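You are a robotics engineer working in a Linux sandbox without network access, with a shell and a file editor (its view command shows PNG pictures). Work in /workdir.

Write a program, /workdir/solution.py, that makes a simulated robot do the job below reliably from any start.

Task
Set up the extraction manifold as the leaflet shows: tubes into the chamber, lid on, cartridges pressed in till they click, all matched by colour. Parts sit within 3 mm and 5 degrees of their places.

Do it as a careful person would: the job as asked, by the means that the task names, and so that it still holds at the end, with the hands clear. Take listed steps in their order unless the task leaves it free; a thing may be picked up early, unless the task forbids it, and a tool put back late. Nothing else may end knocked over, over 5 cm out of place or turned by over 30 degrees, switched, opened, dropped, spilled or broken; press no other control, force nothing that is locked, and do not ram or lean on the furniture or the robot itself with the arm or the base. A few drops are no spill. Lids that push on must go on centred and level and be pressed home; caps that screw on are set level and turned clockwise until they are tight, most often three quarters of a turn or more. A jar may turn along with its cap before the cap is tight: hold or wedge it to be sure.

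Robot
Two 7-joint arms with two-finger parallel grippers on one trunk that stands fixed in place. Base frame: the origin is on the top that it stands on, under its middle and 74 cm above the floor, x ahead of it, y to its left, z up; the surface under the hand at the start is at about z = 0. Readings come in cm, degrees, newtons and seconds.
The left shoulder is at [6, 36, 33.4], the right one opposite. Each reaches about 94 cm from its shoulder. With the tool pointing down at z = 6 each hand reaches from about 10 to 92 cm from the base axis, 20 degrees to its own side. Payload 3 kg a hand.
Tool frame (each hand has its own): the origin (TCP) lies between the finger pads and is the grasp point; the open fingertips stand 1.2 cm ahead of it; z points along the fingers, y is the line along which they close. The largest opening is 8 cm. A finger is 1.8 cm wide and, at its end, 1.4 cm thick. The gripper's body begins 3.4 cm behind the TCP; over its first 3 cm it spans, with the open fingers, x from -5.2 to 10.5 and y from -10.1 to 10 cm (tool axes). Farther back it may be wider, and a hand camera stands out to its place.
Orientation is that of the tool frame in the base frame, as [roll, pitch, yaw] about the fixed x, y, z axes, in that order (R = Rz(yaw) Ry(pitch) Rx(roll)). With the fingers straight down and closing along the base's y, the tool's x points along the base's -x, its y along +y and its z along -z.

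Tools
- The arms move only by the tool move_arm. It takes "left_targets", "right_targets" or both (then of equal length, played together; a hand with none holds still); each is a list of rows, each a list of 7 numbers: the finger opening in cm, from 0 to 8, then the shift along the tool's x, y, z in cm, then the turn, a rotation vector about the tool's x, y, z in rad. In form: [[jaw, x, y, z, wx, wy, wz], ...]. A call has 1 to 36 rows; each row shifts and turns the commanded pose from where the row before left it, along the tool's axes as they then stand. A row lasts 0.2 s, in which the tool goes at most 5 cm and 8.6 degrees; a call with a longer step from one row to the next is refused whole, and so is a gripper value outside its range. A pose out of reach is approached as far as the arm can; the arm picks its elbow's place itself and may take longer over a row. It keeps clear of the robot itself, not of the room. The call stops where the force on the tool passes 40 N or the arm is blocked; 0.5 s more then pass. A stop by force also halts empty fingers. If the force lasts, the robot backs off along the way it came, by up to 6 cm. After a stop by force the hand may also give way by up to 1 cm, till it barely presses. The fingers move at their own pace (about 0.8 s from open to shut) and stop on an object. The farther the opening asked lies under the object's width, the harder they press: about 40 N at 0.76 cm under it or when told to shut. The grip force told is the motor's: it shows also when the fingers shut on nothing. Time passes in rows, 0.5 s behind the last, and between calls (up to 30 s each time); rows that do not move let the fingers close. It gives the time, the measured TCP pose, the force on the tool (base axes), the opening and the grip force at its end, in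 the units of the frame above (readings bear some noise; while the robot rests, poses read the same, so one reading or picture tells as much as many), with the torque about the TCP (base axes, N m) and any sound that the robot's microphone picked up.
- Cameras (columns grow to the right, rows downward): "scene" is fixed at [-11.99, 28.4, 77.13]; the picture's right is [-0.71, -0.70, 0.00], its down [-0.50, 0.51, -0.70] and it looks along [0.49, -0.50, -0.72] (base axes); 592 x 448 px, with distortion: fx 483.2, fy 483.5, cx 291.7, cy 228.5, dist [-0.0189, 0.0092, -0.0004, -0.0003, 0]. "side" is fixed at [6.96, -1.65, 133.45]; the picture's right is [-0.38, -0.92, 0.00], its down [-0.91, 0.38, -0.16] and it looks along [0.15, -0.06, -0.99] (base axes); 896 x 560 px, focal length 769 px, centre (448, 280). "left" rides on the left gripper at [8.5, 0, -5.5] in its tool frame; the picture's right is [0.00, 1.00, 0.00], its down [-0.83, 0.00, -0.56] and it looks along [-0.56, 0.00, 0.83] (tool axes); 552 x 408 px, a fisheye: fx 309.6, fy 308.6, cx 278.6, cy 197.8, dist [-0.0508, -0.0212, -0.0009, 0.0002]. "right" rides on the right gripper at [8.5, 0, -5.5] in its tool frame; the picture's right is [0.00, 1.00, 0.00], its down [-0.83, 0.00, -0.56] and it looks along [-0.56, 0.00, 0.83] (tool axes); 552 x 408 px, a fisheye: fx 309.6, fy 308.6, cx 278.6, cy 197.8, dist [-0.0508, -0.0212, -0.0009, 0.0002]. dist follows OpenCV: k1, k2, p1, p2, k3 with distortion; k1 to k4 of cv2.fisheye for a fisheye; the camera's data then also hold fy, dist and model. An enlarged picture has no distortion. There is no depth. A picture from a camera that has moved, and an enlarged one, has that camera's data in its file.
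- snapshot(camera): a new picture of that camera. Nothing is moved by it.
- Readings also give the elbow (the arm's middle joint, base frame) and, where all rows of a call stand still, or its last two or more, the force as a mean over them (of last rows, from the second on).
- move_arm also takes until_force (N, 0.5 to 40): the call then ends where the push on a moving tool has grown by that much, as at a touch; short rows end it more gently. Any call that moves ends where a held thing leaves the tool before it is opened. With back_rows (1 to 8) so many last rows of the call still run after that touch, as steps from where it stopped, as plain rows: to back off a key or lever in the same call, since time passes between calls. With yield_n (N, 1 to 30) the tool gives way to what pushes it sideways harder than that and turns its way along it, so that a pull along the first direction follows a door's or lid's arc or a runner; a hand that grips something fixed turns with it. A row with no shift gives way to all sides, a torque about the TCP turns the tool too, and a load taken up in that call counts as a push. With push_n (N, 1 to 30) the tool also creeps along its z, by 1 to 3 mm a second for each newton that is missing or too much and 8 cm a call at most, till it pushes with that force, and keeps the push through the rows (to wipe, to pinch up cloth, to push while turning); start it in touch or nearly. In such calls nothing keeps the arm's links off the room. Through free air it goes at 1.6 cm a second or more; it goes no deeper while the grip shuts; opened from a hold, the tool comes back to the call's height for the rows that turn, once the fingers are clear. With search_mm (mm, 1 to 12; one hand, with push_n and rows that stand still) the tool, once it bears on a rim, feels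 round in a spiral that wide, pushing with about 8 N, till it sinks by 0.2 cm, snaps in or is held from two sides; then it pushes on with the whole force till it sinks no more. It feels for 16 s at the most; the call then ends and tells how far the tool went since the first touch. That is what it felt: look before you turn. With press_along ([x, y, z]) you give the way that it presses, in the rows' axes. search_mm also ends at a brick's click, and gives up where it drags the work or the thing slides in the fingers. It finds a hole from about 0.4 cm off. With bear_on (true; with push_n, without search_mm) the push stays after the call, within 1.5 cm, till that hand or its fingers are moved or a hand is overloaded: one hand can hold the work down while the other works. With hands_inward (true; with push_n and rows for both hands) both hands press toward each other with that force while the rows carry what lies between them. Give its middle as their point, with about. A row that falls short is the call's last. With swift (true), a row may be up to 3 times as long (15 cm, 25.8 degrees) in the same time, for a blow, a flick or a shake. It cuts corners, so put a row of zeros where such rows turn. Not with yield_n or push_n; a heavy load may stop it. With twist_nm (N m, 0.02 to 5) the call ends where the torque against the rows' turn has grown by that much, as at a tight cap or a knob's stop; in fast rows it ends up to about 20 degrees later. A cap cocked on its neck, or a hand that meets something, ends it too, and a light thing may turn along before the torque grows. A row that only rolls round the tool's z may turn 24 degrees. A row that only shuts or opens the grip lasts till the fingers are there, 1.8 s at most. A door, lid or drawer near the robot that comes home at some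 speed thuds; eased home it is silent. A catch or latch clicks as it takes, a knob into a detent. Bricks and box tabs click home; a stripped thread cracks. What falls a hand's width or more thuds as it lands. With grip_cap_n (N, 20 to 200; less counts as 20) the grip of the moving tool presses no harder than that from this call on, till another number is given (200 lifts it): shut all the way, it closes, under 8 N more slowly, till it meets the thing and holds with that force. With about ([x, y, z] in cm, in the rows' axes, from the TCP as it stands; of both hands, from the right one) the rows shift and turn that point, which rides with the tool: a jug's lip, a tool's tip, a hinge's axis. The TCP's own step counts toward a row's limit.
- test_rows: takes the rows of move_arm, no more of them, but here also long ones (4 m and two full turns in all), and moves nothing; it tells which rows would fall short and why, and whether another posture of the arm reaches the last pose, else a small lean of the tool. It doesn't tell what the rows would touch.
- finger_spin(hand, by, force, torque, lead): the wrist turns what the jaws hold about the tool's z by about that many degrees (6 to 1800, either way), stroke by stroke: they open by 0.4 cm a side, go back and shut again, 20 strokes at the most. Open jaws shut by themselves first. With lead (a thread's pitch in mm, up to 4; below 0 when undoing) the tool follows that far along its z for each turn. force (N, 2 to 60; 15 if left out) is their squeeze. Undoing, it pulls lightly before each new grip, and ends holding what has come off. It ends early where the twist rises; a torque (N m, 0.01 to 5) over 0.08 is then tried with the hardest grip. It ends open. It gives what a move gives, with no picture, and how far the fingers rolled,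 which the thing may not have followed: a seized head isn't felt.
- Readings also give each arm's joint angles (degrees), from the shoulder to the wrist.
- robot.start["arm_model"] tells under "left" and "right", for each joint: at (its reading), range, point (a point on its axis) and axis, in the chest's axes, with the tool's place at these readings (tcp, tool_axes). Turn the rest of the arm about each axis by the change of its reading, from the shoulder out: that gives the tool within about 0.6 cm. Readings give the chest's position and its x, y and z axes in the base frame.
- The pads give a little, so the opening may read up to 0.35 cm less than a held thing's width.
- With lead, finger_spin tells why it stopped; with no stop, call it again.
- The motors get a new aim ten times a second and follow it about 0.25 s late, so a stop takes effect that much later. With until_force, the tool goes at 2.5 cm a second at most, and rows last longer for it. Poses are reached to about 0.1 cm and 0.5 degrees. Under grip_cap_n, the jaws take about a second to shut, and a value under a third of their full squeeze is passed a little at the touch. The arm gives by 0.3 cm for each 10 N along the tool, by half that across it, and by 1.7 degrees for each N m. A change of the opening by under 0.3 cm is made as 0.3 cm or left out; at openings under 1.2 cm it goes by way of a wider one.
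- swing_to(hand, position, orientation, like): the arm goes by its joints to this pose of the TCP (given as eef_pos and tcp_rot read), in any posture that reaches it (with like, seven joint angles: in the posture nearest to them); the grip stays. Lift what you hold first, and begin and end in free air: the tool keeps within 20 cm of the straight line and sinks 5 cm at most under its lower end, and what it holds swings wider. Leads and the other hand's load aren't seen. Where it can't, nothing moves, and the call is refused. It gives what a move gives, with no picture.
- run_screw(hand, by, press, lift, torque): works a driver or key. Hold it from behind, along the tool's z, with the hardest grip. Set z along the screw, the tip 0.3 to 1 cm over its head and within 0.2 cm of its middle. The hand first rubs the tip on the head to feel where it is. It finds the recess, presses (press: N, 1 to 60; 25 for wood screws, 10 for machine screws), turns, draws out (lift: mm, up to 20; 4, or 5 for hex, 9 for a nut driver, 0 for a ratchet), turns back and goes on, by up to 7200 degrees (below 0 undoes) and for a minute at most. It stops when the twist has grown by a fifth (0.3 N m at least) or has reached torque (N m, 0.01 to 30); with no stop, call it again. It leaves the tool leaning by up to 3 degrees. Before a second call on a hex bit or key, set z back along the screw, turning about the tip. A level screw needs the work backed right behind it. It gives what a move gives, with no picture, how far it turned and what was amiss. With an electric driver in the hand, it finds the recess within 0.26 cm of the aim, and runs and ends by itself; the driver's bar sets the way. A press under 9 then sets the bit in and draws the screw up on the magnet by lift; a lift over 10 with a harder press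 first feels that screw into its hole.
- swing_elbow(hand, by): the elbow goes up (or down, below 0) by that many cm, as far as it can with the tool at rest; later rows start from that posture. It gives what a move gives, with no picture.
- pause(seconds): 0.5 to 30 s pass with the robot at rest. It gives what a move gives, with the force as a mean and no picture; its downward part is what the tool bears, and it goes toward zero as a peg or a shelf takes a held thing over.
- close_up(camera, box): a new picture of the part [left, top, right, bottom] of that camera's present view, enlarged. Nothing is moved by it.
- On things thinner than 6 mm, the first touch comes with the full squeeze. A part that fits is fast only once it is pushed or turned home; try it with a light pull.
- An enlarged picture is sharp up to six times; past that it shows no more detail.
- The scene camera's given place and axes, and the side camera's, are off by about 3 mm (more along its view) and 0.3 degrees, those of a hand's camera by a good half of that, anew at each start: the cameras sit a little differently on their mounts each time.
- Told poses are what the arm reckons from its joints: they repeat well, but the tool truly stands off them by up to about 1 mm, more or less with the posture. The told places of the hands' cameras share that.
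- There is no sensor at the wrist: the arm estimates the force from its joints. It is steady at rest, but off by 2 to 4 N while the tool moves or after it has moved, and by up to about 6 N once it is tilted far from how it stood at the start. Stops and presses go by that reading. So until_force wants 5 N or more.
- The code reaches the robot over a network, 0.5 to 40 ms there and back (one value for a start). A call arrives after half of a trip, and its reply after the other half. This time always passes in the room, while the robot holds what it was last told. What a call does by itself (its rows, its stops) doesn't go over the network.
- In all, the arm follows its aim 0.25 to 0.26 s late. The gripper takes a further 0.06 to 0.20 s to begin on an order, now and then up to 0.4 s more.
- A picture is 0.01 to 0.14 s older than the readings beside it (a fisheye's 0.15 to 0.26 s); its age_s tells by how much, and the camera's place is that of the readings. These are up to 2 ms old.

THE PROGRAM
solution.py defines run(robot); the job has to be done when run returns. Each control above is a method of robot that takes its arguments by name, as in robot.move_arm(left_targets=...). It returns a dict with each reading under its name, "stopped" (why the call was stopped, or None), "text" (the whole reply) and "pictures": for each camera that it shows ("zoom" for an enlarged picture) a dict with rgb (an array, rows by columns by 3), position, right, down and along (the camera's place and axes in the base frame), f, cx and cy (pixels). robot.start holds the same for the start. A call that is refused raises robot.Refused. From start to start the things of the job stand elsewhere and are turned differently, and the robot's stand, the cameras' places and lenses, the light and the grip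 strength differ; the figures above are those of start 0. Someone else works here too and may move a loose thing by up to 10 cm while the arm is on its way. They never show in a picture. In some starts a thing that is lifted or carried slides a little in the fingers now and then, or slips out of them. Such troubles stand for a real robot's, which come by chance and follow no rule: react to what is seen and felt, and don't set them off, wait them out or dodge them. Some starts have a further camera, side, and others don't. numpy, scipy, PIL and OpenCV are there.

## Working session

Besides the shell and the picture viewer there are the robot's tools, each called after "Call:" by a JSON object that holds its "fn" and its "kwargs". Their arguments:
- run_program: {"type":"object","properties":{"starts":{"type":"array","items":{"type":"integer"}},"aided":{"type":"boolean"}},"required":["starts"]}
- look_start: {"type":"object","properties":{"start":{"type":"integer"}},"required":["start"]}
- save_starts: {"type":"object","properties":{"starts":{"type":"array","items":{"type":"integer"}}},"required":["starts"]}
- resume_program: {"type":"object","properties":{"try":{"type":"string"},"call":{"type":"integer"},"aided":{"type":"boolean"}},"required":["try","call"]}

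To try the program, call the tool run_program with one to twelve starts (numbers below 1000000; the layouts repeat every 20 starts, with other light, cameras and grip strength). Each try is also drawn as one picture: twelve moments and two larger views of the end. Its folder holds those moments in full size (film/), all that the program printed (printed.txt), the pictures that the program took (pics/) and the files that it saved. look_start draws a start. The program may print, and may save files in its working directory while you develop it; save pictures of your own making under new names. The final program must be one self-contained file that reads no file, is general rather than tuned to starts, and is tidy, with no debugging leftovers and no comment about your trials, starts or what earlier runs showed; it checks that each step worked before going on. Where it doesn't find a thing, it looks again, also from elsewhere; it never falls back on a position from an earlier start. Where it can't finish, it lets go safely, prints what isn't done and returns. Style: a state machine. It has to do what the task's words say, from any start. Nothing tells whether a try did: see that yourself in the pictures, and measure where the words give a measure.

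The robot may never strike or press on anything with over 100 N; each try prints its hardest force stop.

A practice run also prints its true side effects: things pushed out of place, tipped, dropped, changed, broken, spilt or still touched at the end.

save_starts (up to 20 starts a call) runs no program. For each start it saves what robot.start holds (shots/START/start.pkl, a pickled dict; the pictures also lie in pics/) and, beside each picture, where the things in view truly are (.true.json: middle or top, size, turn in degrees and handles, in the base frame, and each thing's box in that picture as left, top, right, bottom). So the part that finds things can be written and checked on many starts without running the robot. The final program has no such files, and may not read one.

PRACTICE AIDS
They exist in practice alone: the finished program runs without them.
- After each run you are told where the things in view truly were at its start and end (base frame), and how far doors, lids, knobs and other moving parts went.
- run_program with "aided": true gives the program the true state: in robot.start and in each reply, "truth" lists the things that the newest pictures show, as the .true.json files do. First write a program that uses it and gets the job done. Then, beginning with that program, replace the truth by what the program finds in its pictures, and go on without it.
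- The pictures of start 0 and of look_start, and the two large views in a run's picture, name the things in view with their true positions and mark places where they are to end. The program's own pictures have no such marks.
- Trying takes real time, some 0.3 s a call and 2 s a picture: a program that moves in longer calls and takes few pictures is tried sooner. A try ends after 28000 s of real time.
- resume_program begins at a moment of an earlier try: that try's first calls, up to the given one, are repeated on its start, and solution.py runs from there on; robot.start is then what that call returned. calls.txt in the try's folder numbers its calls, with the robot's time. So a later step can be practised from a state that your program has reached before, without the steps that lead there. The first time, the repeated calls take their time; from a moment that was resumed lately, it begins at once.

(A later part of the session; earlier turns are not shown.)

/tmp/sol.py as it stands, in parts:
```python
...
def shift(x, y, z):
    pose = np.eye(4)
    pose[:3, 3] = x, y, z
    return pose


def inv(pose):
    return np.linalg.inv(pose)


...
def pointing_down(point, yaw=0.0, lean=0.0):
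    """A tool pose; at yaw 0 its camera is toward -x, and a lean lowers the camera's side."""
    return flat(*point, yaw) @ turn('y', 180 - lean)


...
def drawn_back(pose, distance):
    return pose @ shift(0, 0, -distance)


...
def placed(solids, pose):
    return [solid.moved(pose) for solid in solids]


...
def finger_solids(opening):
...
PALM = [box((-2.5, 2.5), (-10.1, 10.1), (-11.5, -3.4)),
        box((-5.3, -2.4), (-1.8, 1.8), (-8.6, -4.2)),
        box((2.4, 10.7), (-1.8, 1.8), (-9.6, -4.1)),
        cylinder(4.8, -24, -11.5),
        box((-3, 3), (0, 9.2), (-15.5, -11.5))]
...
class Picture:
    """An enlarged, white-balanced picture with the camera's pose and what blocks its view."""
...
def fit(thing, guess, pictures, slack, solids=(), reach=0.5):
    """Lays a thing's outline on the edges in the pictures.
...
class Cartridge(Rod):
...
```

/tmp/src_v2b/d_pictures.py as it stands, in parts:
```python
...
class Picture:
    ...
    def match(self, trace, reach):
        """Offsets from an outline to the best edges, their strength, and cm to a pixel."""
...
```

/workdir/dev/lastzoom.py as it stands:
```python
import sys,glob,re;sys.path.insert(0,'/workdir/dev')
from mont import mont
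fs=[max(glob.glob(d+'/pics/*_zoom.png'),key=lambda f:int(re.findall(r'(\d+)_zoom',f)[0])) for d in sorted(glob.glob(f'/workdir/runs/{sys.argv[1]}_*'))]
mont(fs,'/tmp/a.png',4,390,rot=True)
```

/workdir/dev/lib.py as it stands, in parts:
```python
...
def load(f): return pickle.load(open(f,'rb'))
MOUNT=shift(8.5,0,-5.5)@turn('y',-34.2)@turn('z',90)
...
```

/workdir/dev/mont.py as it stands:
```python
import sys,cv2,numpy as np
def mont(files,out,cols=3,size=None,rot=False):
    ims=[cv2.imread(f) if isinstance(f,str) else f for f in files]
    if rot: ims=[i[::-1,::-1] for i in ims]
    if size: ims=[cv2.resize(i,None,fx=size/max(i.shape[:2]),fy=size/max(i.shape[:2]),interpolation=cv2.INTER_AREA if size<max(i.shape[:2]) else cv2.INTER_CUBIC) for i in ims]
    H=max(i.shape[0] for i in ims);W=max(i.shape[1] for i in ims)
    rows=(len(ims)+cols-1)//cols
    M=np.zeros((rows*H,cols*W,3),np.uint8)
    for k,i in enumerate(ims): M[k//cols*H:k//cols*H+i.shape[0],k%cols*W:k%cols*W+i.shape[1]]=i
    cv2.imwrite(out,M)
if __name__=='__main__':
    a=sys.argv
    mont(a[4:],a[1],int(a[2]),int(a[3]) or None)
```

View /tmp/a.png

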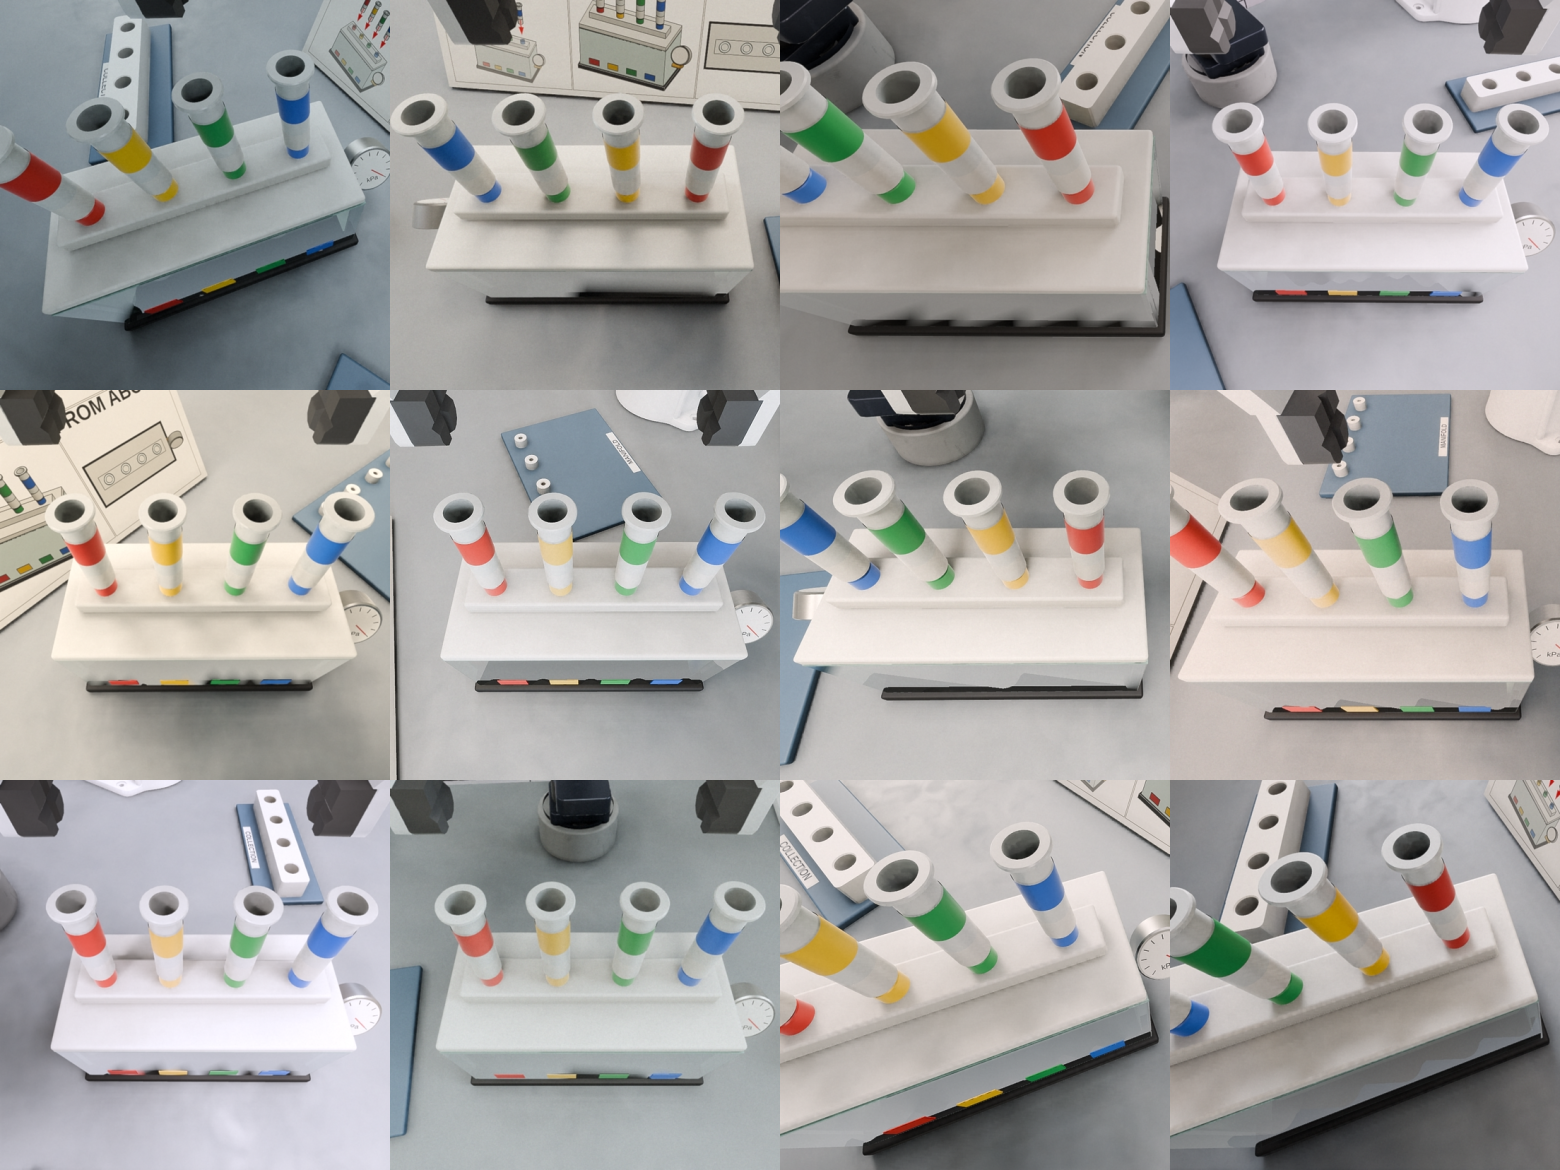

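Call:
{"fn": "run_program", "kwargs": {"starts": [260,261,262,263,264,265,266,267,250,256,258,259]}}

```text
start 260: the program ran to its end; ended at 711 s after 457 calls; force stops 0; side effects: none; picture: runs/058_start260/film.png
truly, at the start (base frame, cm): manifold chamber middle [34.9, -14.6, 4.8], turned -1.0 degrees; collection tube middle [27.5, 15.6, 4.6], turned -65.0 degrees; collection tube middle [29.4, 11.6, 4.6], turned -65.0 degrees; collection tube middle [31.2, 7.6, 4.6], turned -65.0 degrees; collection tube middle [33.1, 3.7, 4.6], turned -65.0 degrees; manifold lid middle [28.7, -32.7, 2.6], turned -109.0 degrees; extraction cartridge middle [37.2, -28.7, 4.7], turned -109.0 degrees; extraction cartridge middle [35.8, -32.8, 4.7], turned -109.0 degrees; extraction cartridge middle [34.4, -37.0, 4.7], turned -109.0 degrees; extraction cartridge middle [33.0, -41.1, 4.7], turned -109.0 degrees; manifold leaflet middle [58.9, -12.5, 13.3], turned -93.0 degrees; lens wipe box middle [64.0, -61.0, 3.5], turned -97.0 degrees; cartridge holder middle [30.2, -33.2, 1.0], turned -109.0 degrees; collection tube holder middle [30.3, 9.6, 1.7], turned -65.0 degrees
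truly, at the end (base frame, cm): manifold chamber middle [34.9, -14.7, 4.8], turned -1.0 degrees; collection tube middle [35.2, -14.7, 4.8], turned -64.0 degrees; collection tube middle [27.1, -14.5, 4.8], turned -67.0 degrees; collection tube middle [39.1, -14.8, 4.8], turned 14.0 degrees; collection tube middle [31.1, -14.6, 4.8], turned -64.0 degrees; manifold lid middle [33.1, -14.6, 10.8], turned -1.0 degrees; extraction cartridge middle [39.1, -14.7, 15.4], turned -83.0 degrees; extraction cartridge middle [35.1, -14.6, 15.4], turned -158.0 degrees; extraction cartridge middle [31.1, -14.5, 15.4], turned -97.0 degrees; extraction cartridge middle [27.1, -14.5, 15.4], turned 22.0 degrees
The manifold is set up.

start 261: the program ran to its end; ended at 700 s after 439 calls; force stops 0; side effects: none; picture: runs/058_start261/film.png
truly, at the start (base frame, cm): manifold chamber middle [28.7, 9.1, 4.8], turned 60.0 degrees; collection tube middle [35.4, 41.7, 4.6], turned -94.0 degrees; collection tube middle [35.1, 37.3, 4.6], turned -94.0 degrees; collection tube middle [34.8, 32.9, 4.6], turned -94.0 degrees; collection tube middle [34.5, 28.5, 4.6], turned -94.0 degrees; manifold lid middle [27.9, -18.9, 2.6], turned -87.0 degrees; extraction cartridge middle [34.4, -11.9, 4.7], turned -87.0 degrees; extraction cartridge middle [34.6, -16.3, 4.7], turned -87.0 degrees; extraction cartridge middle [34.8, -20.7, 4.7], turned -87.0 degrees; extraction cartridge middle [35.1, -25.1, 4.7], turned -87.0 degrees; collection tube holder middle [34.9, 35.1, 1.7], turned -94.0 degrees; manifold leaflet middle [57.8, 12.1, 13.3], turned -101.0 degrees; label tape roll middle [64.0, 59.0, 1.0], turned -90.0 degrees
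truly, at the end (base frame, cm): manifold chamber middle [28.7, 9.1, 4.8], turned 60.0 degrees; collection tube middle [28.9, 9.3, 4.8], turned -154.0 degrees; collection tube middle [24.7, 2.4, 4.8], turned -35.0 degrees; collection tube middle [30.9, 12.7, 4.8], turned -79.0 degrees; collection tube middle [26.8, 5.8, 4.8], turned -78.0 degrees; manifold lid middle [27.8, 7.6, 10.8], turned 60.0 degrees; extraction cartridge middle [30.8, 12.8, 15.4], turned -68.0 degrees; extraction cartridge middle [28.9, 9.4, 15.4], turned -8.0 degrees; extraction cartridge middle [26.8, 5.9, 15.4], turned -68.0 degrees; extraction cartridge middle [24.8, 2.5, 15.4], turned -52.0 degrees
The manifold is set up.

start 262: the program ran to its end; ended at 761 s after 455 calls; force stops 0; side effects: none; picture: runs/058_start262/film.png
truly, at the start (base frame, cm): manifold chamber middle [29.7, 0.4, 4.8], turned -153.0 degrees; collection tube middle [32.7, 33.0, 4.6], turned -100.0 degrees; collection tube middle [31.9, 28.7, 4.6], turned -100.0 degrees; collection tube middle [31.2, 24.3, 4.6], turned -100.0 degrees; collection tube middle [30.4, 20.0, 4.6], turned -100.0 degrees; manifold lid middle [24.2, -29.4, 2.6], turned 81.0 degrees; extraction cartridge middle [31.9, -14.9, 1.4], turned -175.0 degrees; extraction cartridge middle [32.0, -23.3, 4.7], turned -91.0 degrees; extraction cartridge middle [32.0, -27.7, 4.7], turned -91.0 degrees; extraction cartridge middle [32.8, -33.7, 1.6], turned 103.0 degrees; manifold leaflet middle [55.4, 7.7, 13.3], turned -89.0 degrees; collection tube holder middle [31.6, 26.5, 1.7], turned -100.0 degrees; lens wipe box middle [59.0, -51.0, 3.5], turned -97.0 degrees
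truly, at the end (base frame, cm): manifold chamber middle [29.7, 0.4, 4.8], turned -153.0 degrees; collection tube middle [29.4, 0.3, 4.8], turned -20.0 degrees; collection tube middle [36.5, 4.0, 4.8], turned -74.0 degrees; collection tube middle [25.9, -1.5, 4.8], turned -107.0 degrees; collection tube middle [33.0, 2.2, 4.8], turned -58.0 degrees; manifold lid middle [31.2, 1.2, 10.8], turned -153.0 degrees; extraction cartridge middle [25.9, -1.5, 15.4], turned 90.0 degrees; extraction cartridge middle [29.4, 0.3, 15.4], turned -85.0 degrees; extraction cartridge middle [33.0, 2.2, 15.4], turned -111.0 degrees; extraction cartridge middle [36.5, 4.0, 15.4], turned 94.0 degrees
The manifold is set up.

start 263: the program ran to its end; ended at 994 s after 544 calls; force stops 0; side effects: none; picture: runs/058_start263/film.png
truly, at the start (base frame, cm): manifold chamber middle [25.6, 4.9, 4.8], turned -151.0 degrees; collection tube middle [25.1, 36.1, 4.6], turned -75.0 degrees; collection tube middle [26.2, 31.8, 4.6], turned -75.0 degrees; collection tube middle [27.4, 27.6, 4.6], turned -75.0 degrees; collection tube middle [28.6, 23.4, 4.6], turned -75.0 degrees; manifold lid middle [22.8, -21.9, 2.6], turned -86.0 degrees; extraction cartridge middle [29.4, -8.4, 0.9], turned 85.0 degrees; extraction cartridge middle [29.5, -19.2, 4.7], turned -86.0 degrees; extraction cartridge middle [29.8, -23.6, 4.7], turned -86.0 degrees; extraction cartridge middle [31.7, -30.2, 1.6], turned -95.0 degrees; label tape roll middle [59.0, 54.0, 1.0], turned -90.0 degrees; manifold leaflet middle [54.2, 16.4, 13.3], turned -81.0 degrees; lens wipe box middle [59.0, -46.0, 3.5], turned -97.0 degrees
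truly, at the end (base frame, cm): manifold chamber middle [25.6, 4.9, 4.8], turned -151.0 degrees; collection tube middle [25.4, 4.8, 4.8], turned -76.0 degrees; collection tube middle [32.3, 8.6, 4.8], turned -1.0 degrees; collection tube middle [21.8, 2.8, 4.8], turned 29.0 degrees; collection tube middle [28.9, 6.7, 4.8], turned -46.0 degrees; manifold lid middle [27.1, 5.7, 10.8], turned -152.0 degrees; extraction cartridge middle [21.8, 2.9, 15.4], turned 64.0 degrees; extraction cartridge middle [25.3, 4.8, 15.4], turned -77.0 degrees; extraction cartridge middle [28.8, 6.7, 15.4], turned -101.0 degrees; extraction cartridge middle [32.4, 8.6, 15.4], turned 93.0 degrees
align: the chamber is not where it was
align: the chamber is not where it was
The manifold is set up.

start 264: the program ran to its end; ended at 902 s after 501 calls; force stops 0; side effects: none; picture: runs/058_start264/film.png
truly, at the start (base frame, cm): manifold chamber middle [26.5, -7.4, 4.8], turned 135.0 degrees; collection tube middle [23.6, 28.3, 4.6], turned -83.0 degrees; collection tube middle [24.1, 24.0, 4.6], turned -83.0 degrees; collection tube middle [24.6, 19.6, 4.6], turned -83.0 degrees; collection tube middle [25.1, 15.2, 4.6], turned -83.0 degrees; manifold lid middle [23.0, -31.0, 2.6], turned -83.0 degrees; extraction cartridge middle [28.9, -23.5, 4.7], turned -82.0 degrees; extraction cartridge middle [29.4, -27.9, 4.7], turned -82.0 degrees; extraction cartridge middle [30.8, -34.7, 1.8], turned 97.0 degrees; extraction cartridge middle [31.7, -37.9, 1.6], turned -25.0 degrees; manifold leaflet middle [53.1, -10.0, 13.3], turned -82.0 degrees; cartridge holder middle [24.6, -30.8, 1.0], turned -82.0 degrees; lens wipe box middle [59.0, -56.0, 3.5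], turned -97.0 degrees
truly, at the end (base frame, cm): manifold chamber middle [26.5, -7.4, 4.8], turned 135.0 degrees; collection tube middle [26.3, -7.3, 4.8], turned 22.0 degrees; collection tube middle [32.0, -12.9, 4.8], turned -149.0 degrees; collection tube middle [23.6, -4.4, 4.8], turned -24.0 degrees; collection tube middle [29.2, -10.1, 4.8], turned 51.0 degrees; manifold lid middle [27.7, -8.7, 10.8], turned 135.0 degrees; extraction cartridge middle [23.5, -4.4, 15.4], turned -162.0 degrees; extraction cartridge middle [26.3, -7.2, 15.5], turned -111.0 degrees; extraction cartridge middle [29.1, -10.1, 15.4], turned 12.0 degrees; extraction cartridge middle [32.0, -12.9, 15.4], turned -157.0 degrees
The manifold is set up.

start 265: the program ran to its end; ended at 753 s after 463 calls; force stops 0; side effects: none; picture: runs/058_start265/film.png
truly, at the start (base frame, cm): manifold chamber middle [28.9, 5.8, 4.8], turned 158.0 degrees; collection tube middle [29.4, 36.1, 4.6], turned -91.0 degrees; collection tube middle [29.3, 31.7, 4.6], turned -91.0 degrees; collection tube middle [29.2, 27.3, 4.6], turned -91.0 degrees; collection tube middle [29.0, 22.9, 4.6], turned -91.0 degrees; manifold lid middle [28.9, -15.0, 2.6], turned -98.0 degrees; extraction cartridge middle [36.5, -9.3, 4.7], turned -98.0 degrees; extraction cartridge middle [36.0, -13.7, 4.7], turned -98.0 degrees; extraction cartridge middle [35.4, -18.0, 4.7], turned -98.0 degrees; extraction cartridge middle [34.5, -27.5, 1.2], turned -126.0 degrees; manifold leaflet middle [56.7, -1.5, 13.3], turned -85.0 degrees; cartridge holder middle [30.5, -15.2, 1.0], turned -98.0 degrees; label tape roll middle [64.0, 59.0, 1.0], turned -90.0 degrees; collection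 tube holder middle [29.2, 29.5, 1.7], turned -91.0 degrees; lens wipe box middle [64.0, -41.0, 3.5], turned -97.0 degrees
truly, at the end (base frame, cm): manifold chamber middle [28.9, 5.8, 4.8], turned 158.0 degrees; collection tube middle [28.7, 6.0, 4.8], turned -97.0 degrees; collection tube middle [36.1, 3.0, 4.8], turned -114.0 degrees; collection tube middle [25.0, 7.4, 4.8], turned -158.0 degrees; collection tube middle [32.3, 4.5, 4.8], turned -98.0 degrees; manifold lid middle [30.5, 5.2, 10.8], turned 158.0 degrees; extraction cartridge middle [24.9, 7.4, 15.4], turned -99.0 degrees; extraction cartridge middle [28.6, 5.9, 15.4], turned -90.0 degrees; extraction cartridge middle [32.3, 4.4, 15.4], turned -101.0 degrees; extraction cartridge middle [36.1, 2.9, 15.4], turned 45.0 degrees
The manifold is set up.

start 266: the program ran to its end; ended at 1222 s after 646 calls; force stops 0; side effects: none; picture: runs/058_start266/film.png
truly, at the start (base frame, cm): manifold chamber middle [30.2, -1.0, 4.8], turned 124.0 degrees; collection tube middle [29.8, 32.2, 4.6], turned -77.0 degrees; collection tube middle [30.8, 27.9, 4.6], turned -77.0 degrees; collection tube middle [31.8, 23.6, 4.6], turned -77.0 degrees; collection tube middle [32.7, 19.3, 4.6], turned -77.0 degrees; manifold lid middle [24.0, -25.6, 2.6], turned -88.0 degrees; extraction cartridge middle [31.3, -18.9, 4.7], turned -90.0 degrees; extraction cartridge middle [33.7, -21.6, 1.4], turned -63.0 degrees; extraction cartridge middle [34.5, -28.5, 1.2], turned -25.0 degrees; extraction cartridge middle [32.2, -37.0, 1.2], turned -121.0 degrees; manifold leaflet middle [53.1, 5.7, 13.3], turned -87.0 degrees; label tape roll middle [59.0, 49.0, 1.0], turned -90.0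 degrees; lens wipe box middle [59.0, -51.0, 3.5], turned -97.0 degrees; collection tube holder middle [31.3, 25.7, 1.7], turned -77.0 degrees; cartridge holder middle [26.1, -25.5, 1.0], turned -90.0 degrees
truly, at the end (base frame, cm): manifold chamber middle [30.2, -1.0, 4.8], turned 124.0 degrees; collection tube middle [30.1, -0.7, 4.8], turned -73.0 degrees; collection tube middle [34.6, -7.4, 4.8], turned -133.0 degrees; collection tube middle [27.8, 2.5, 4.8], turned -13.0 degrees; collection tube middle [32.3, -4.0, 4.8], turned -88.0 degrees; manifold lid middle [31.2, -2.5, 10.8], turned 124.0 degrees; extraction cartridge middle [27.8, 2.5, 15.4], turned -154.0 degrees; extraction cartridge middle [30.1, -0.8, 15.4], turned -29.0 degrees; extraction cartridge middle [32.4, -4.2, 15.4], turned 14.0 degrees; extraction cartridge middle [34.6, -7.4, 15.4], turned 14.0 degrees
hand_over: the green cartridge is not seen in the other hand
hand_over: the green cartridge is not seen in the other hand
set_down: the left hand touched something on its way
survey: the green cartridge slipped out of the fingers
The manifold is set up.

start 267: the program ran to its end; ended at 779 s after 474 calls; force stops 0; side effects: none; picture: runs/058_start267/film.png
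truly, at the start (base frame, cm): manifold chamber middle [25.7, -0.6, 4.8], turned -155.0 degrees; collection tube middle [31.8, 33.1, 4.6], turned -119.0 degrees; collection tube middle [29.7, 29.3, 4.6], turned -119.0 degrees; collection tube middle [27.5, 25.4, 4.6], turned -119.0 degrees; collection tube middle [25.4, 21.6, 4.6], turned -119.0 degrees; manifold lid middle [22.7, -26.0, 2.6], turned -73.0 degrees; extraction cartridge middle [27.3, -17.7, 4.7], turned -73.0 degrees; extraction cartridge middle [28.6, -21.9, 4.7], turned -73.0 degrees; extraction cartridge middle [31.7, -28.8, 1.6], turned -87.0 degrees; extraction cartridge middle [31.1, -30.3, 4.7], turned -73.0 degrees; manifold leaflet middle [54.0, -3.4, 13.3], turned -90.0 degrees; collection tube holder middle [28.6, 27.4, 1.7], turned -119.0 degrees; label tape roll middle [59.0, 49.0, 1.0], turned -90.0 degrees; lens wipe box middle [59.0, -51.0, 3.5], turned -97.0 degrees
truly, at the end (base frame, cm): manifold chamber middle [25.8, -0.6, 4.8], turned -155.0 degrees; collection tube middle [25.5, -0.6, 4.8], turned -170.0 degrees; collection tube middle [32.8, 2.7, 4.8], turned -81.0 degrees; collection tube middle [22.0, -2.3, 4.8], turned -109.0 degrees; collection tube middle [29.2, 1.0, 4.8], turned -17.0 degrees; manifold lid middle [27.3, 0.2, 10.8], turned -155.0 degrees; extraction cartridge middle [21.9, -2.3, 15.4], turned -87.0 degrees; extraction cartridge middle [25.5, -0.6, 15.4], turned -88.0 degrees; extraction cartridge middle [29.1, 1.1, 15.4], turned 27.0 degrees; extraction cartridge middle [32.7, 2.8, 15.4], turned -118.0 degrees
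The manifold is set up.

start 250: the program ran to its end; ended at 742 s after 452 calls; force stops 0; side effects: none; picture: runs/058_start250/film.png
truly, at the start (base frame, cm): manifold chamber middle [34.3, -4.5, 4.8], turned 88.0 degrees; collection tube middle [29.3, 28.8, 4.6], turned -54.0 degrees; collection tube middle [31.9, 25.2, 4.6], turned -54.0 degrees; collection tube middle [34.5, 21.6, 4.6], turned -54.0 degrees; collection tube middle [37.0, 18.1, 4.6], turned -54.0 degrees; manifold lid middle [27.6, -29.9, 2.6], turned -89.0 degrees; extraction cartridge middle [34.3, -23.2, 4.7], turned -89.0 degrees; extraction cartridge middle [35.9, -29.6, 1.5], turned -66.0 degrees; extraction cartridge middle [34.4, -32.0, 4.7], turned -89.0 degrees; extraction cartridge middle [34.5, -36.4, 4.7], turned -89.0 degrees; manifold leaflet middle [59.9, -9.7, 13.3], turned -98.0 degrees; lens wipe box middle [64.0, -56.0, 3.5], turned -97.0 degrees; label tape roll middle [64.0, 44.0, 1.0], turned -90.0 degrees; cartridge holder middle [29.2, -29.9, 1.0], turned -89.0 degrees; collection tube holder middle [33.2, 23.4, 1.7], turned -54.0 degrees
truly, at the end (base frame, cm): manifold chamber middle [34.4, -4.5, 4.8], turned 88.0 degrees; collection tube middle [34.4, -4.2, 4.8], turned -102.0 degrees; collection tube middle [34.1, -12.2, 4.8], turned 35.0 degrees; collection tube middle [34.6, -0.2, 4.8], turned -55.0 degrees; collection tube middle [34.2, -8.3, 4.8], turned -41.0 degrees; manifold lid middle [34.2, -6.2, 10.8], turned 88.0 degrees; extraction cartridge middle [34.5, -0.2, 15.4], turned 155.0 degrees; extraction cartridge middle [34.3, -4.2, 15.4], turned 20.0 degrees; extraction cartridge middle [34.2, -8.2, 15.4],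 turned -42.0 degrees; extraction cartridge middle [34.0, -12.2, 15.4], turned -138.0 degrees
The manifold is set up.

start 256: the program ran to its end; ended at 798 s after 476 calls; force stops 0; side effects: none; picture: runs/058_start256/film.png
truly, at the start (base frame, cm): manifold chamber middle [24.0, -3.1, 4.8], turned 171.0 degrees; collection tube middle [27.5, 29.1, 4.6], turned -109.0 degrees; collection tube middle [26.0, 24.9, 4.6], turned -109.0 degrees; collection tube middle [24.6, 20.8, 4.6], turned -109.0 degrees; collection tube middle [23.1, 16.6, 4.6], turned -109.0 degrees; manifold lid middle [23.1, -30.6, 2.6], turned 82.0 degrees; extraction cartridge middle [30.5, -25.0, 1.6], turned 162.0 degrees; extraction cartridge middle [31.3, -30.9, 4.7], turned -97.0 degrees; extraction cartridge middle [30.7, -35.2, 4.7], turned -97.0 degrees; extraction cartridge middle [30.2, -39.6, 4.7], turned -97.0 degrees; manifold leaflet middle [53.9, -2.7, 13.3], turned -93.0 degrees; lens wipe box middle [59.0, -56.0, 3.5], turned -97.0 degrees; label tape roll middle [59.0, 44.0, 1.0], turned -90.0 degrees
truly, at the end (base frame, cm): manifold chamber middle [24.0, -3.1, 4.8], turned 171.0 degrees; collection tube middle [23.7, -3.1, 4.8], turned -87.0 degrees; collection tube middle [31.6, -4.3, 4.8], turned -146.0 degrees; collection tube middle [19.8, -2.5, 4.8], turned -114.0 degrees; collection tube middle [27.7, -3.7, 4.8], turned -87.0 degrees; manifold lid middle [25.7, -3.3, 10.8], turned 171.0 degrees; extraction cartridge middle [19.8, -2.5, 15.4], turned -76.0 degrees; extraction cartridge middle [23.7, -3.0, 15.4], turned -102.0 degrees; extraction cartridge middle [27.6, -3.6, 15.4], turned -166.0 degrees; extraction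 cartridge middle [31.6, -4.2, 15.4], turned -151.0 degrees
align: the chamber is not where it was
The manifold is set up.

start 258: the program ran to its end; ended at 1065 s after 587 calls; force stops 0; side effects: none; picture: runs/058_start258/film.png
truly, at the start (base frame, cm): manifold chamber middle [26.1, 0.6, 4.8], turned 86.0 degrees; collection tube middle [28.0, 34.1, 4.6], turned -83.0 degrees; collection tube middle [28.6, 29.8, 4.6], turned -83.0 degrees; collection tube middle [29.1, 25.4, 4.6], turned -83.0 degrees; collection tube middle [29.7, 21.0, 4.6], turned -83.0 degrees; manifold lid middle [25.1, -26.3, 2.6], turned -84.0 degrees; extraction cartridge middle [32.2, -16.6, 1.6], turned 54.0 degrees; extraction cartridge middle [33.1, -20.4, 1.5], turned 108.0 degrees; extraction cartridge middle [32.1, -27.8, 4.7], turned -84.0 degrees; extraction cartridge middle [33.5, -37.8, 0.9], turned -65.0 degrees; manifold leaflet middle [52.4, -4.0, 13.3], turned -91.0 degrees; collection tube holder middle [28.8, 27.6, 1.7], turned -83.0 degrees; label tape roll middle [59.0, 49.0, 1.0], turned -90.0 degrees
truly, at the end (base frame, cm): manifold chamber middle [26.2, 0.6, 4.8], turned 86.0 degrees; collection tube middle [26.2, 0.8, 4.8], turned -56.0 degrees; collection tube middle [25.7, -7.2, 4.8], turned -13.0 degrees; collection tube middle [26.4, 4.8, 4.8], turned -56.0 degrees; collection tube middle [25.9, -3.2, 4.8], turned -133.0 degrees; manifold lid middle [26.1, -1.2, 10.8], turned 86.0 degrees; extraction cartridge middle [26.4, 4.8, 15.4], turned -125.0 degrees; extraction cartridge middle [26.2, 0.8, 15.4], turned 154.0 degrees; extraction cartridge middle [25.9, -3.2, 15.4], turned -71.0 degrees; extraction cartridge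 middle [25.7, -7.2, 15.4], turned -161.0 degrees
The manifold is set up.

start 259: the program ran to its end; ended at 857 s after 509 calls; force stops 0; side effects: none; picture: runs/058_start259/film.png
truly, at the start (base frame, cm): manifold chamber middle [27.6, 4.5, 4.8], turned -32.0 degrees; collection tube middle [27.0, 38.5, 4.6], turned -94.0 degrees; collection tube middle [26.7, 34.1, 4.6], turned -94.0 degrees; collection tube middle [26.4, 29.7, 4.6], turned -94.0 degrees; collection tube middle [26.1, 25.3, 4.6], turned -94.0 degrees; manifold lid middle [22.6, -19.6, 2.6], turned -95.0 degrees; extraction cartridge middle [31.7, -8.1, 0.9], turned 97.0 degrees; extraction cartridge middle [29.6, -18.1, 4.7], turned -95.0 degrees; extraction cartridge middle [29.2, -22.5, 4.7], turned -95.0 degrees; extraction cartridge middle [29.7, -29.3, 1.6], turned -7.0 degrees; manifold leaflet middle [54.7, 5.0, 13.3], turned -91.0 degrees; collection tube holder middle [26.6, 31.9, 1.7], turned -94.0 degrees; label tape roll middle [59.0, 54.0, 1.0], turned -90.0 degrees
truly, at the end (base frame, cm): manifold chamber middle [27.6, 4.5, 4.8], turned -32.0 degrees; collection tube middle [27.9, 4.4, 4.8], turned -80.0 degrees; collection tube middle [21.0, 8.6, 4.8], turned -79.0 degrees; collection tube middle [31.2, 2.3, 4.8], turned -66.0 degrees; collection tube middle [24.4, 6.5, 4.8], turned -95.0 degrees; manifold lid middle [26.1, 5.4, 10.8], turned -32.0 degrees; extraction cartridge middle [31.2, 2.2, 15.4], turned -54.0 degrees; extraction cartridge middle [27.8, 4.3, 15.4], turned -156.0 degrees; extraction cartridge middle [24.4, 6.4, 15.4], turned -100.0 degrees; extraction cartridge middle [21.0, 8.5, 15.4], turned 175.0 degrees
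The manifold is set up.
```

```bash
cd /workdir && cmp solution.py dev/final_v3.py && cmp solution.py runs/058_start259/solution.py && echo same && python3 dev/lastzoom.py 058 && head -c 600 runs/058_start264/calls.txt | head -n 3; grep -ciE "click|snap" runs/058_start264/calls.txt; cat runs/058_start266/printed.txt; ls runs/058_start266/pics | grep zoom.png | tr '\n' ' ' | cut -c1-2600
```

```text
same
1 1.6 s move_arm
2 2.9 s move_arm
3 5.8 s move_arm
0
hand_over: the green cartridge is not seen in the other hand
hand_over: the green cartridge is not seen in the other hand
set_down: the left hand touched something on its way
survey: the green cartridge slipped out of the fingers
The manifold is set up.
013_zoom.png 014_zoom.png 015_zoom.png 019_zoom.png 022_zoom.png 026_zoom.png 034_zoom.png 035_zoom.png 036_zoom.png 040_zoom.png 043_zoom.png 047_zoom.png 054_zoom.png 057_zoom.png 063_zoom.png 073_zoom.png 077_zoom.png 085_zoom.png 089_zoom.png 093_zoom.png 096_zoom.png 101_zoom.png 111_zoom.png 115_zoom.png 118_zoom.png 126_zoom.png 129_zoom.png 133_zoom.png 136_zoom.png 142_zoom.png 151_zoom.png 155_zoom.png 163_zoom.png 166_zoom.png 170_zoom.png 173_zoom.png 178_zoom.png 187_zoom.png 191_zoom.png 202_zoom.png 205_zoom.png 212_zoom.png 215_zoom.png 221_zoom.png 229_zoom.png 234_zoom.png 241_zoom.png 244_zoom.png 248_zoom.png 251_zoom.png 256_zoom.png 265_zoom.png 269_zoom.png 272_zoom.png 312_zoom.png 317_zoom.png 321_zoom.png 328_zoom.png 336_zoom.png 341_zoom.png 344_zoom.png 352_zoom.png 355_zoom.png 364_zoom.png 375_zoom.png 377_zoom.png 386_zoom.png 389_zoom.png 392_zoom.png 395_zoom.png 399_zoom.png 401_zoom.png 410_zoom.png 413_zoom.png 416_zoom.png 419_zoom.png 433_zoom.png 437_zoom.png 440_zoom.png 443_zoom.png 449_zoom.png 452_zoom.png 455_zoom.png 458_zoom.png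 465_zoom.png 468_zoom.png 477_zoom.png 487_zoom.png 489_zoom.png 492_zoom.png 502_zoom.png 506_zoom.png 509_zoom.png 515_zoom.png 518_zoom.png 525_zoom.png 530_zoom.png 534_zoom.png 539_zoom.png 542_zoom.png 547_zoom.png 559_zoom.png 561_zoom.png 564_zoom.png 575_zoom.png 580_zoom.png 586_zoom.png 593_zoom.png 598_zoom.png 601_zoom.png 607_zoom.png 611_zoom.png 616_zoom.png 626_zoom.png 628_zoom.png 631_zoom.png 641_zoom.png 645_zoom.png 648_zoom.png 658_zoom.png 665_zoom.png 670_zoom.png 673_zoom.png 678_zoom.png 689_zoom.png 694_zoom.png 697_zoom.png 
```

View /tmp/a.png

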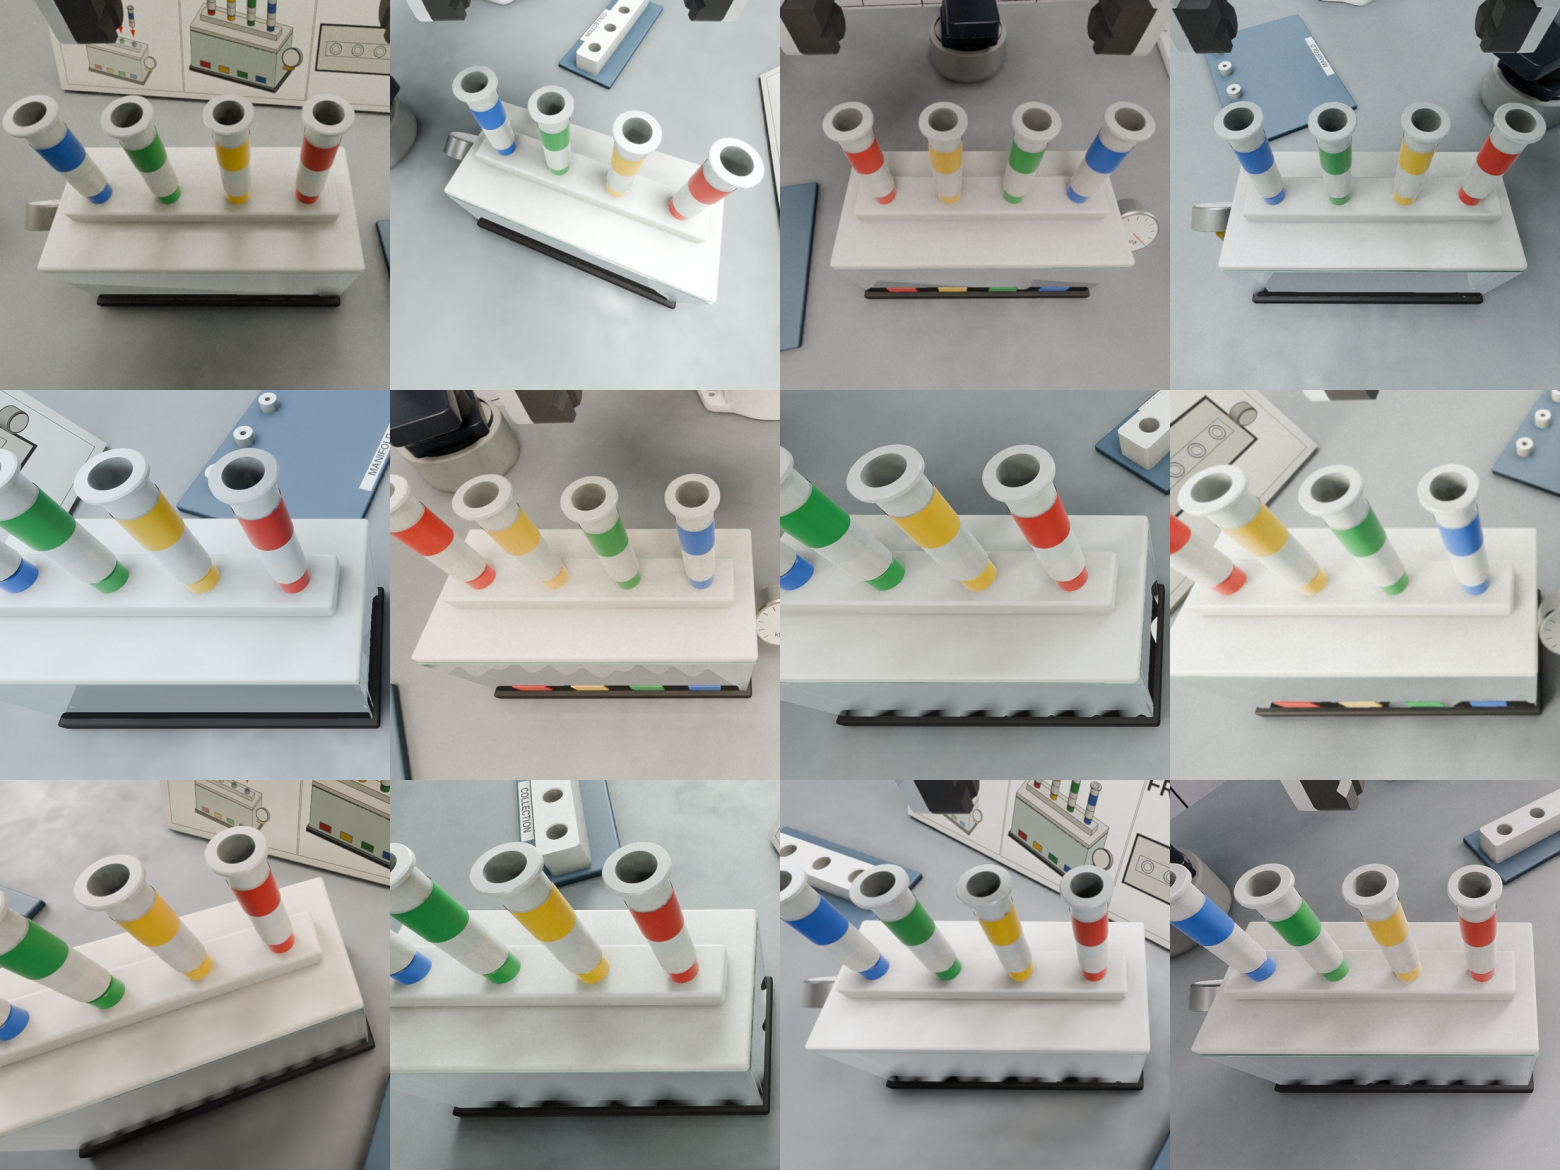

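```bash
cd /workdir && python3 dev/mont.py /tmp/a.png 4 380 $(for n in 364 375 377 399 401 477 487 489; do echo runs/058_start266/pics/${n}_zoom.png; done); awk '{printf "%s ", substr($4,1,1)} END {print ""}' runs/058_start264/calls.txt | tr -d ' ' | sed 's/pc/L/g' | cut -c190-; grep -hE "heard|snap|click" runs/052_*/log.txt | wc -l; grep -c "== FEEL" runs/052_*/log.txt | awk -F: '{s+=$2} END {print s}'
```

```text
mmmLtmLmLmLmmmmLmmmmmmLmmmLmLmLmLmtmLmmmmmmLtmLmLmLmmmmmLmmmmmmLmmmLmLmLmLmtmLmmmmmmmmmmmmmmLmLmtmLmmmmmmmLLmLmmmmmmsmLtmLmmmmLmmmmmLmmmLmLmmLmLmtmLmmmmmmmmmmmmmmmLmLmtmLmmmmmmmLLmLmmmmmmmLtmLmmmmLmLmmmmmLmmmLmLm
44
47
```

View /tmp/a.png

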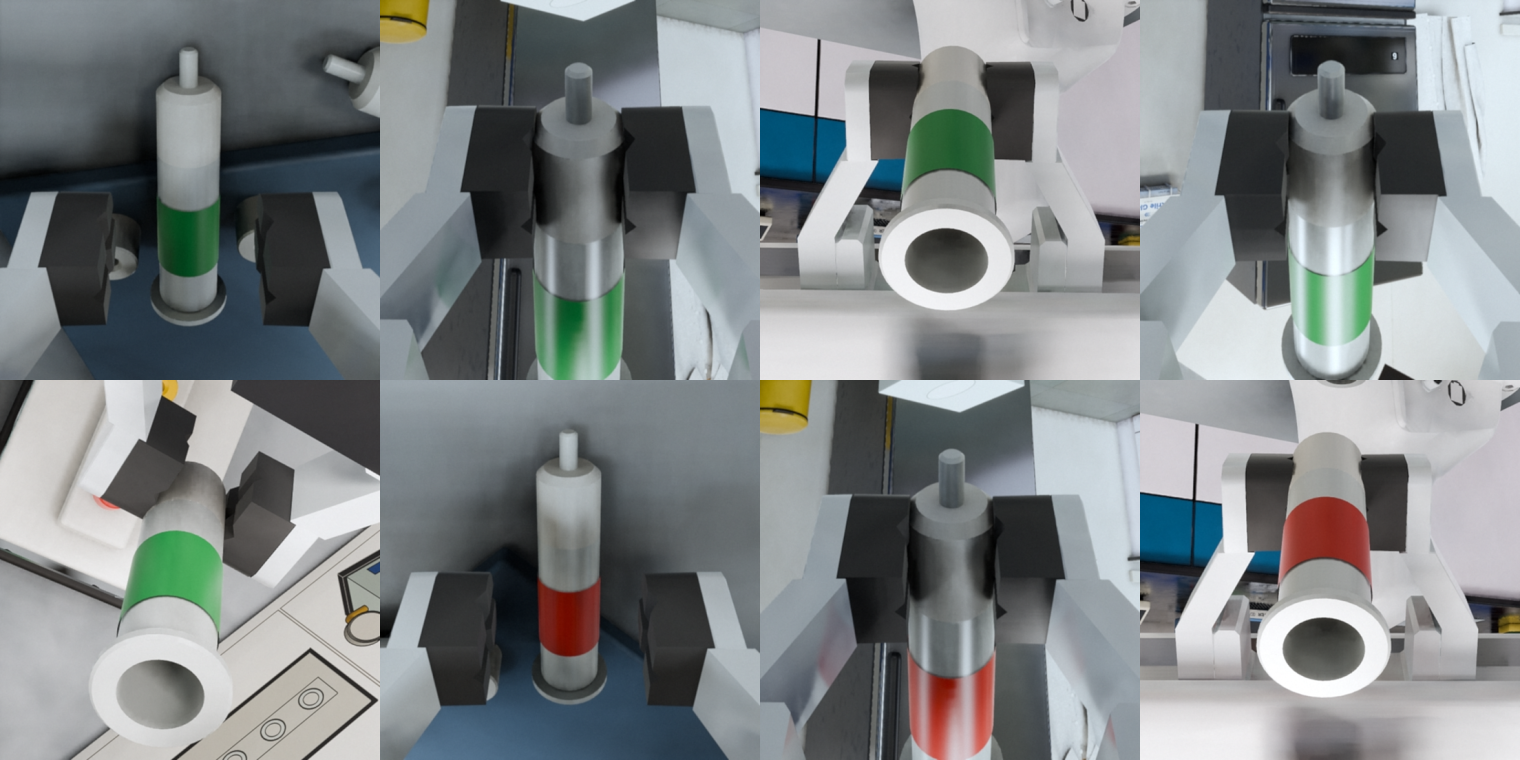

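```bash
cd /workdir && export OMP_NUM_THREADS=1 OPENBLAS_NUM_THREADS=1 && cat runs/058_start266/pics/375_zoom.json | tr -d ' \n' | cut -c1-500; echo; cat > dev/t_266.py <<'E'
import sys;sys.path.insert(0,'/workdir/dev')
from lib import *
import json
d='/workdir/runs/058_start266/pics/'
def zp(n):
    j=json.load(open(d+f'{n}_zoom.json')); rgb=cv2.imread(d+f'{n}_zoom.png')[:,:,::-1]
    T=shift(*j['position']);T[:3,:3]=np.transpose([j[a] for a in('right','down','along')])
    tool=T@inv(MOUNT)
    return Picture(dict(j,rgb=rgb),T,1.0,placed(finger_solids(1.55),tool)),tool
for n,m,c in((375,377,'green'),(399,401,'green'),(487,489,'red')):
    (p,tool),(q,tool2)=zp(n),zp(m); q.blockers=placed(finger_solids(3.2),tool2)+placed(PALM+finger_solids(1.55),tool); rod=Cartridge(c,c); out=[]
    for tilt in range(45,136,8):
        for side in(1,-1):
            for depth in(4.2,4.8,5.4,5.9):
                g=tool@inv(drawn_back(pointing_down((0,0,-depth),0,side*tilt),.6))
                pose,sh,h=fit(rod,g,[p,q],(0.3,0.15,0.3,1,4,1),reach=.7); out.append((sh*sh*h,sh,h,pose))
    _,sh,h,pose=max(out,key=lambda x:x[0]); H=inv(tool)@pose; mth=H[:3,2]
    print(n,round(sh,2),round(h),'tilt %.1f'%np.degrees(np.arctan2(-mth[0],-mth[2])),'depth %.2f back %.2f'%(-inv(H)[2,3],np.hypot(*inv(H)[:2,3])),'in taker frame',(inv(tool2)@pose)[:3,3],(inv(tool2)@pose)[:3,2])
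E
python3 dev/t_266.py; grep -h "TROUBLE" runs/0[45]*/log.txt | sed -E 's/(blue|green|yellow|red|left|right) //g' | sort | uniq -c | sort -rn | head -20
```

```text
{"position":[29.95,-0.35,28.55],"right":[0.8625,0.5061,-0.0022],"down":[0.2227,-0.3758,0.8996],"along":[0.4544,-0.7763,-0.4368],"f":886.3,"cx":290.4,"cy":-90.1,"age_s":0.238}

375 0.54 75 tilt 76.1 depth 5.33 back 0.35 in taker frame [ 0.455 -0.197  4.485] [ 0.013 -0.032 -0.999]
399 0.53 76 tilt 81.7 depth 5.49 back 0.93 in taker frame [-1.071 -0.434  4.513] [ 0.073 -0.062 -0.995]
487 0.56 79 tilt 75.2 depth 5.44 back 0.58 in taker frame [ 0.11  -0.291  4.537] [ 0.009 -0.013 -1.   ]
     20 !! TROUBLE choose the cartridge cannot be reached
     11 !! TROUBLE choose the cartridge is not found
     10 !! TROUBLE check the lid does not sit in its place
      6 !! TROUBLE fetch the hand does not get where it is needed
      5 !! TROUBLE survey the chamber is not found
      4 !! TROUBLE fetch the hand touched something on its way
      4 !! TROUBLE align the tube slipped out of the fingers
      4 !! TROUBLE align the lid slipped out of the fingers
      3 !! TROUBLE fetch the lid slipped out of the fingers
      3 !! TROUBLE fetch the cartridge slipped out of the fingers
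      3 !! TROUBLE align the chamber is not where it was
      3 !! TROUBLE align the cartridge slipped out of the fingers
      2 !! TROUBLE inspect the tube is not where it was
      1 !! TROUBLE lower the lid slipped out of the fingers
      1 !! TROUBLE hand_over the cartridge is not seen in the other hand
      1 !! TROUBLE fetch the tube slipped out of the fingers
      1 !! TROUBLE fetch the tube is not where it was
      1 !! TROUBLE fetch the cartridge is not where it was
      1 !! TROUBLE choose the tube is not found
```

```bash
cd /workdir && python3 - <<'E'
import glob,re,numpy as np
A=[]
for f in sorted(glob.glob('runs/0[345]*/log.txt')):
    st=None;k=0
    for l in open(f):
        if l.startswith('== '): st=l.split()[1];k=0
        m=re.match(r'\s+fit\d+ (\w+ \w+) p\[.*?\] share ([\d.]+) hits (\d+) moved ([\d.]+)/([\d.]+)',l)
        if m and st=='HAND_OVER': A.append((k,float(m[2]),int(m[3]),float(m[4]),float(m[5]),f[5:17],m[1]));k+=1
for k in(0,1):
    B=np.array([a[1:5] for a in A if a[0]==k]);print(k,len(B));print(np.percentile(B,[0,2,10,50,90,98,100],axis=0).round(2).T)
print(sorted(A,key=lambda a:a[1])[:8])
E
sed -n '/^def fit/,$p' src/d_pictures.py
```

```text
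0 133
[[4.8000e-01 5.5000e-01 6.3000e-01 7.2000e-01 7.9000e-01 8.2000e-01
  8.3000e-01]
 [6.9000e+01 7.8640e+01 8.9200e+01 1.0200e+02 1.1260e+02 1.1636e+02
  1.2100e+02]
 [2.0000e-02 3.0000e-02 6.0000e-02 1.4000e-01 2.8000e-01 4.2000e-01
  1.0000e+00]
 [1.0000e-01 1.0000e-01 3.0000e-01 1.1000e+00 2.3800e+00 2.9100e+00
  6.8000e+00]]
1 132
[[6.5000e-01 6.6000e-01 7.0000e-01 7.8000e-01 8.3000e-01 8.5000e-01
  8.8000e-01]
 [1.0700e+02 1.0962e+02 1.1810e+02 1.3300e+02 1.4200e+02 1.4700e+02
  1.4800e+02]
 [0.0000e+00 1.0000e-02 2.0000e-02 6.0000e-02 1.1000e-01 1.9000e-01
  2.1000e-01]
 [0.0000e+00 0.0000e+00 1.0000e-01 4.0000e-01 8.0000e-01 1.1100e+00
  1.8000e+00]]
[(0, 0.48, 69, 0.4, 2.6, '042_start166', 'red cartridge'), (0, 0.55, 76, 0.22, 0.8, '038_start155', 'red cartridge'), (0, 0.55, 85, 0.39, 2.1, '042_start166', 'yellow cartridge'), (0, 0.55, 78, 0.2, 0.6, '043_start176', 'blue cartridge'), (0, 0.56, 79, 1.0, 6.8, '042_start166', 'red cartridge'), (0, 0.57, 79, 0.27, 0.6, '052_start226', 'red cartridge'), (0, 0.58, 82, 0.14, 0.4, '037_start136', 'blue cartridge'), (0, 0.59, 87, 0.08, 0.1, '052_start226', 'green cartridge')]
def fit(thing, guess, pictures, slack, solids=(), reach=0.5):
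    """Lays a thing's outline on the edges in the pictures.

    The slack tells how far off the guess may be, along and about its own axes. Gives the
    pose, the share of the visible outline that lies on edges, and that number of points.
    """
    prior = np.diag(1 / np.r_[slack[:3], np.radians(slack[3:])] ** 2)
    views = []
    for picture in pictures:
        points = picture.trace(thing, guess, ())[0]
        if len(points):
            views.append((picture, [solid for solid in solids
                                    if solid.hides(picture.eye, points[::4], 1.0).any()]))
    pose, hits, count = guess, 0.0, 0
    for span in reach * np.array([1, 0.7, 0.4, 0.2, 0.1, 0.05]):
        found = []
        for picture, in_the_way in views:
            trace = picture.trace(thing, pose, in_the_way)
            if len(trace[0]):
                found.append(np.column_stack([*trace[:2], *picture.match(trace, span)]))
        if not found:
            return guess, 0.0, 0.0
        found = np.vstack(found)
        points, across = apply(inv(pose), found[:, :3]), found[:, 3:6] @ pose[:3, :3]
        offset, strength, width, grain = found[:, 6:].T
        slope = np.c_[across, np.cross(points, across)]
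        drift, step = step_between(guess, pose), np.zeros(6)
        for softness in (0.6, 0.4, 0.25, 0.25):
            miss = (offset - slope @ step) / (softness * width)
            weight = strength / (1 + miss ** 2) ** 2 / (0.3 * width + 0.01) ** 2
            step = np.linalg.solve(slope.T * weight @ slope + prior,
                                   slope.T * weight @ offset - prior @ drift)
        pose = pose @ twist(step)
        hits = (strength / (1 + ((offset - slope @ step) / (1.2 * grain + 0.02)) ** 4)).sum()
        count = len(offset)
    return pose, hits / count, hits
```

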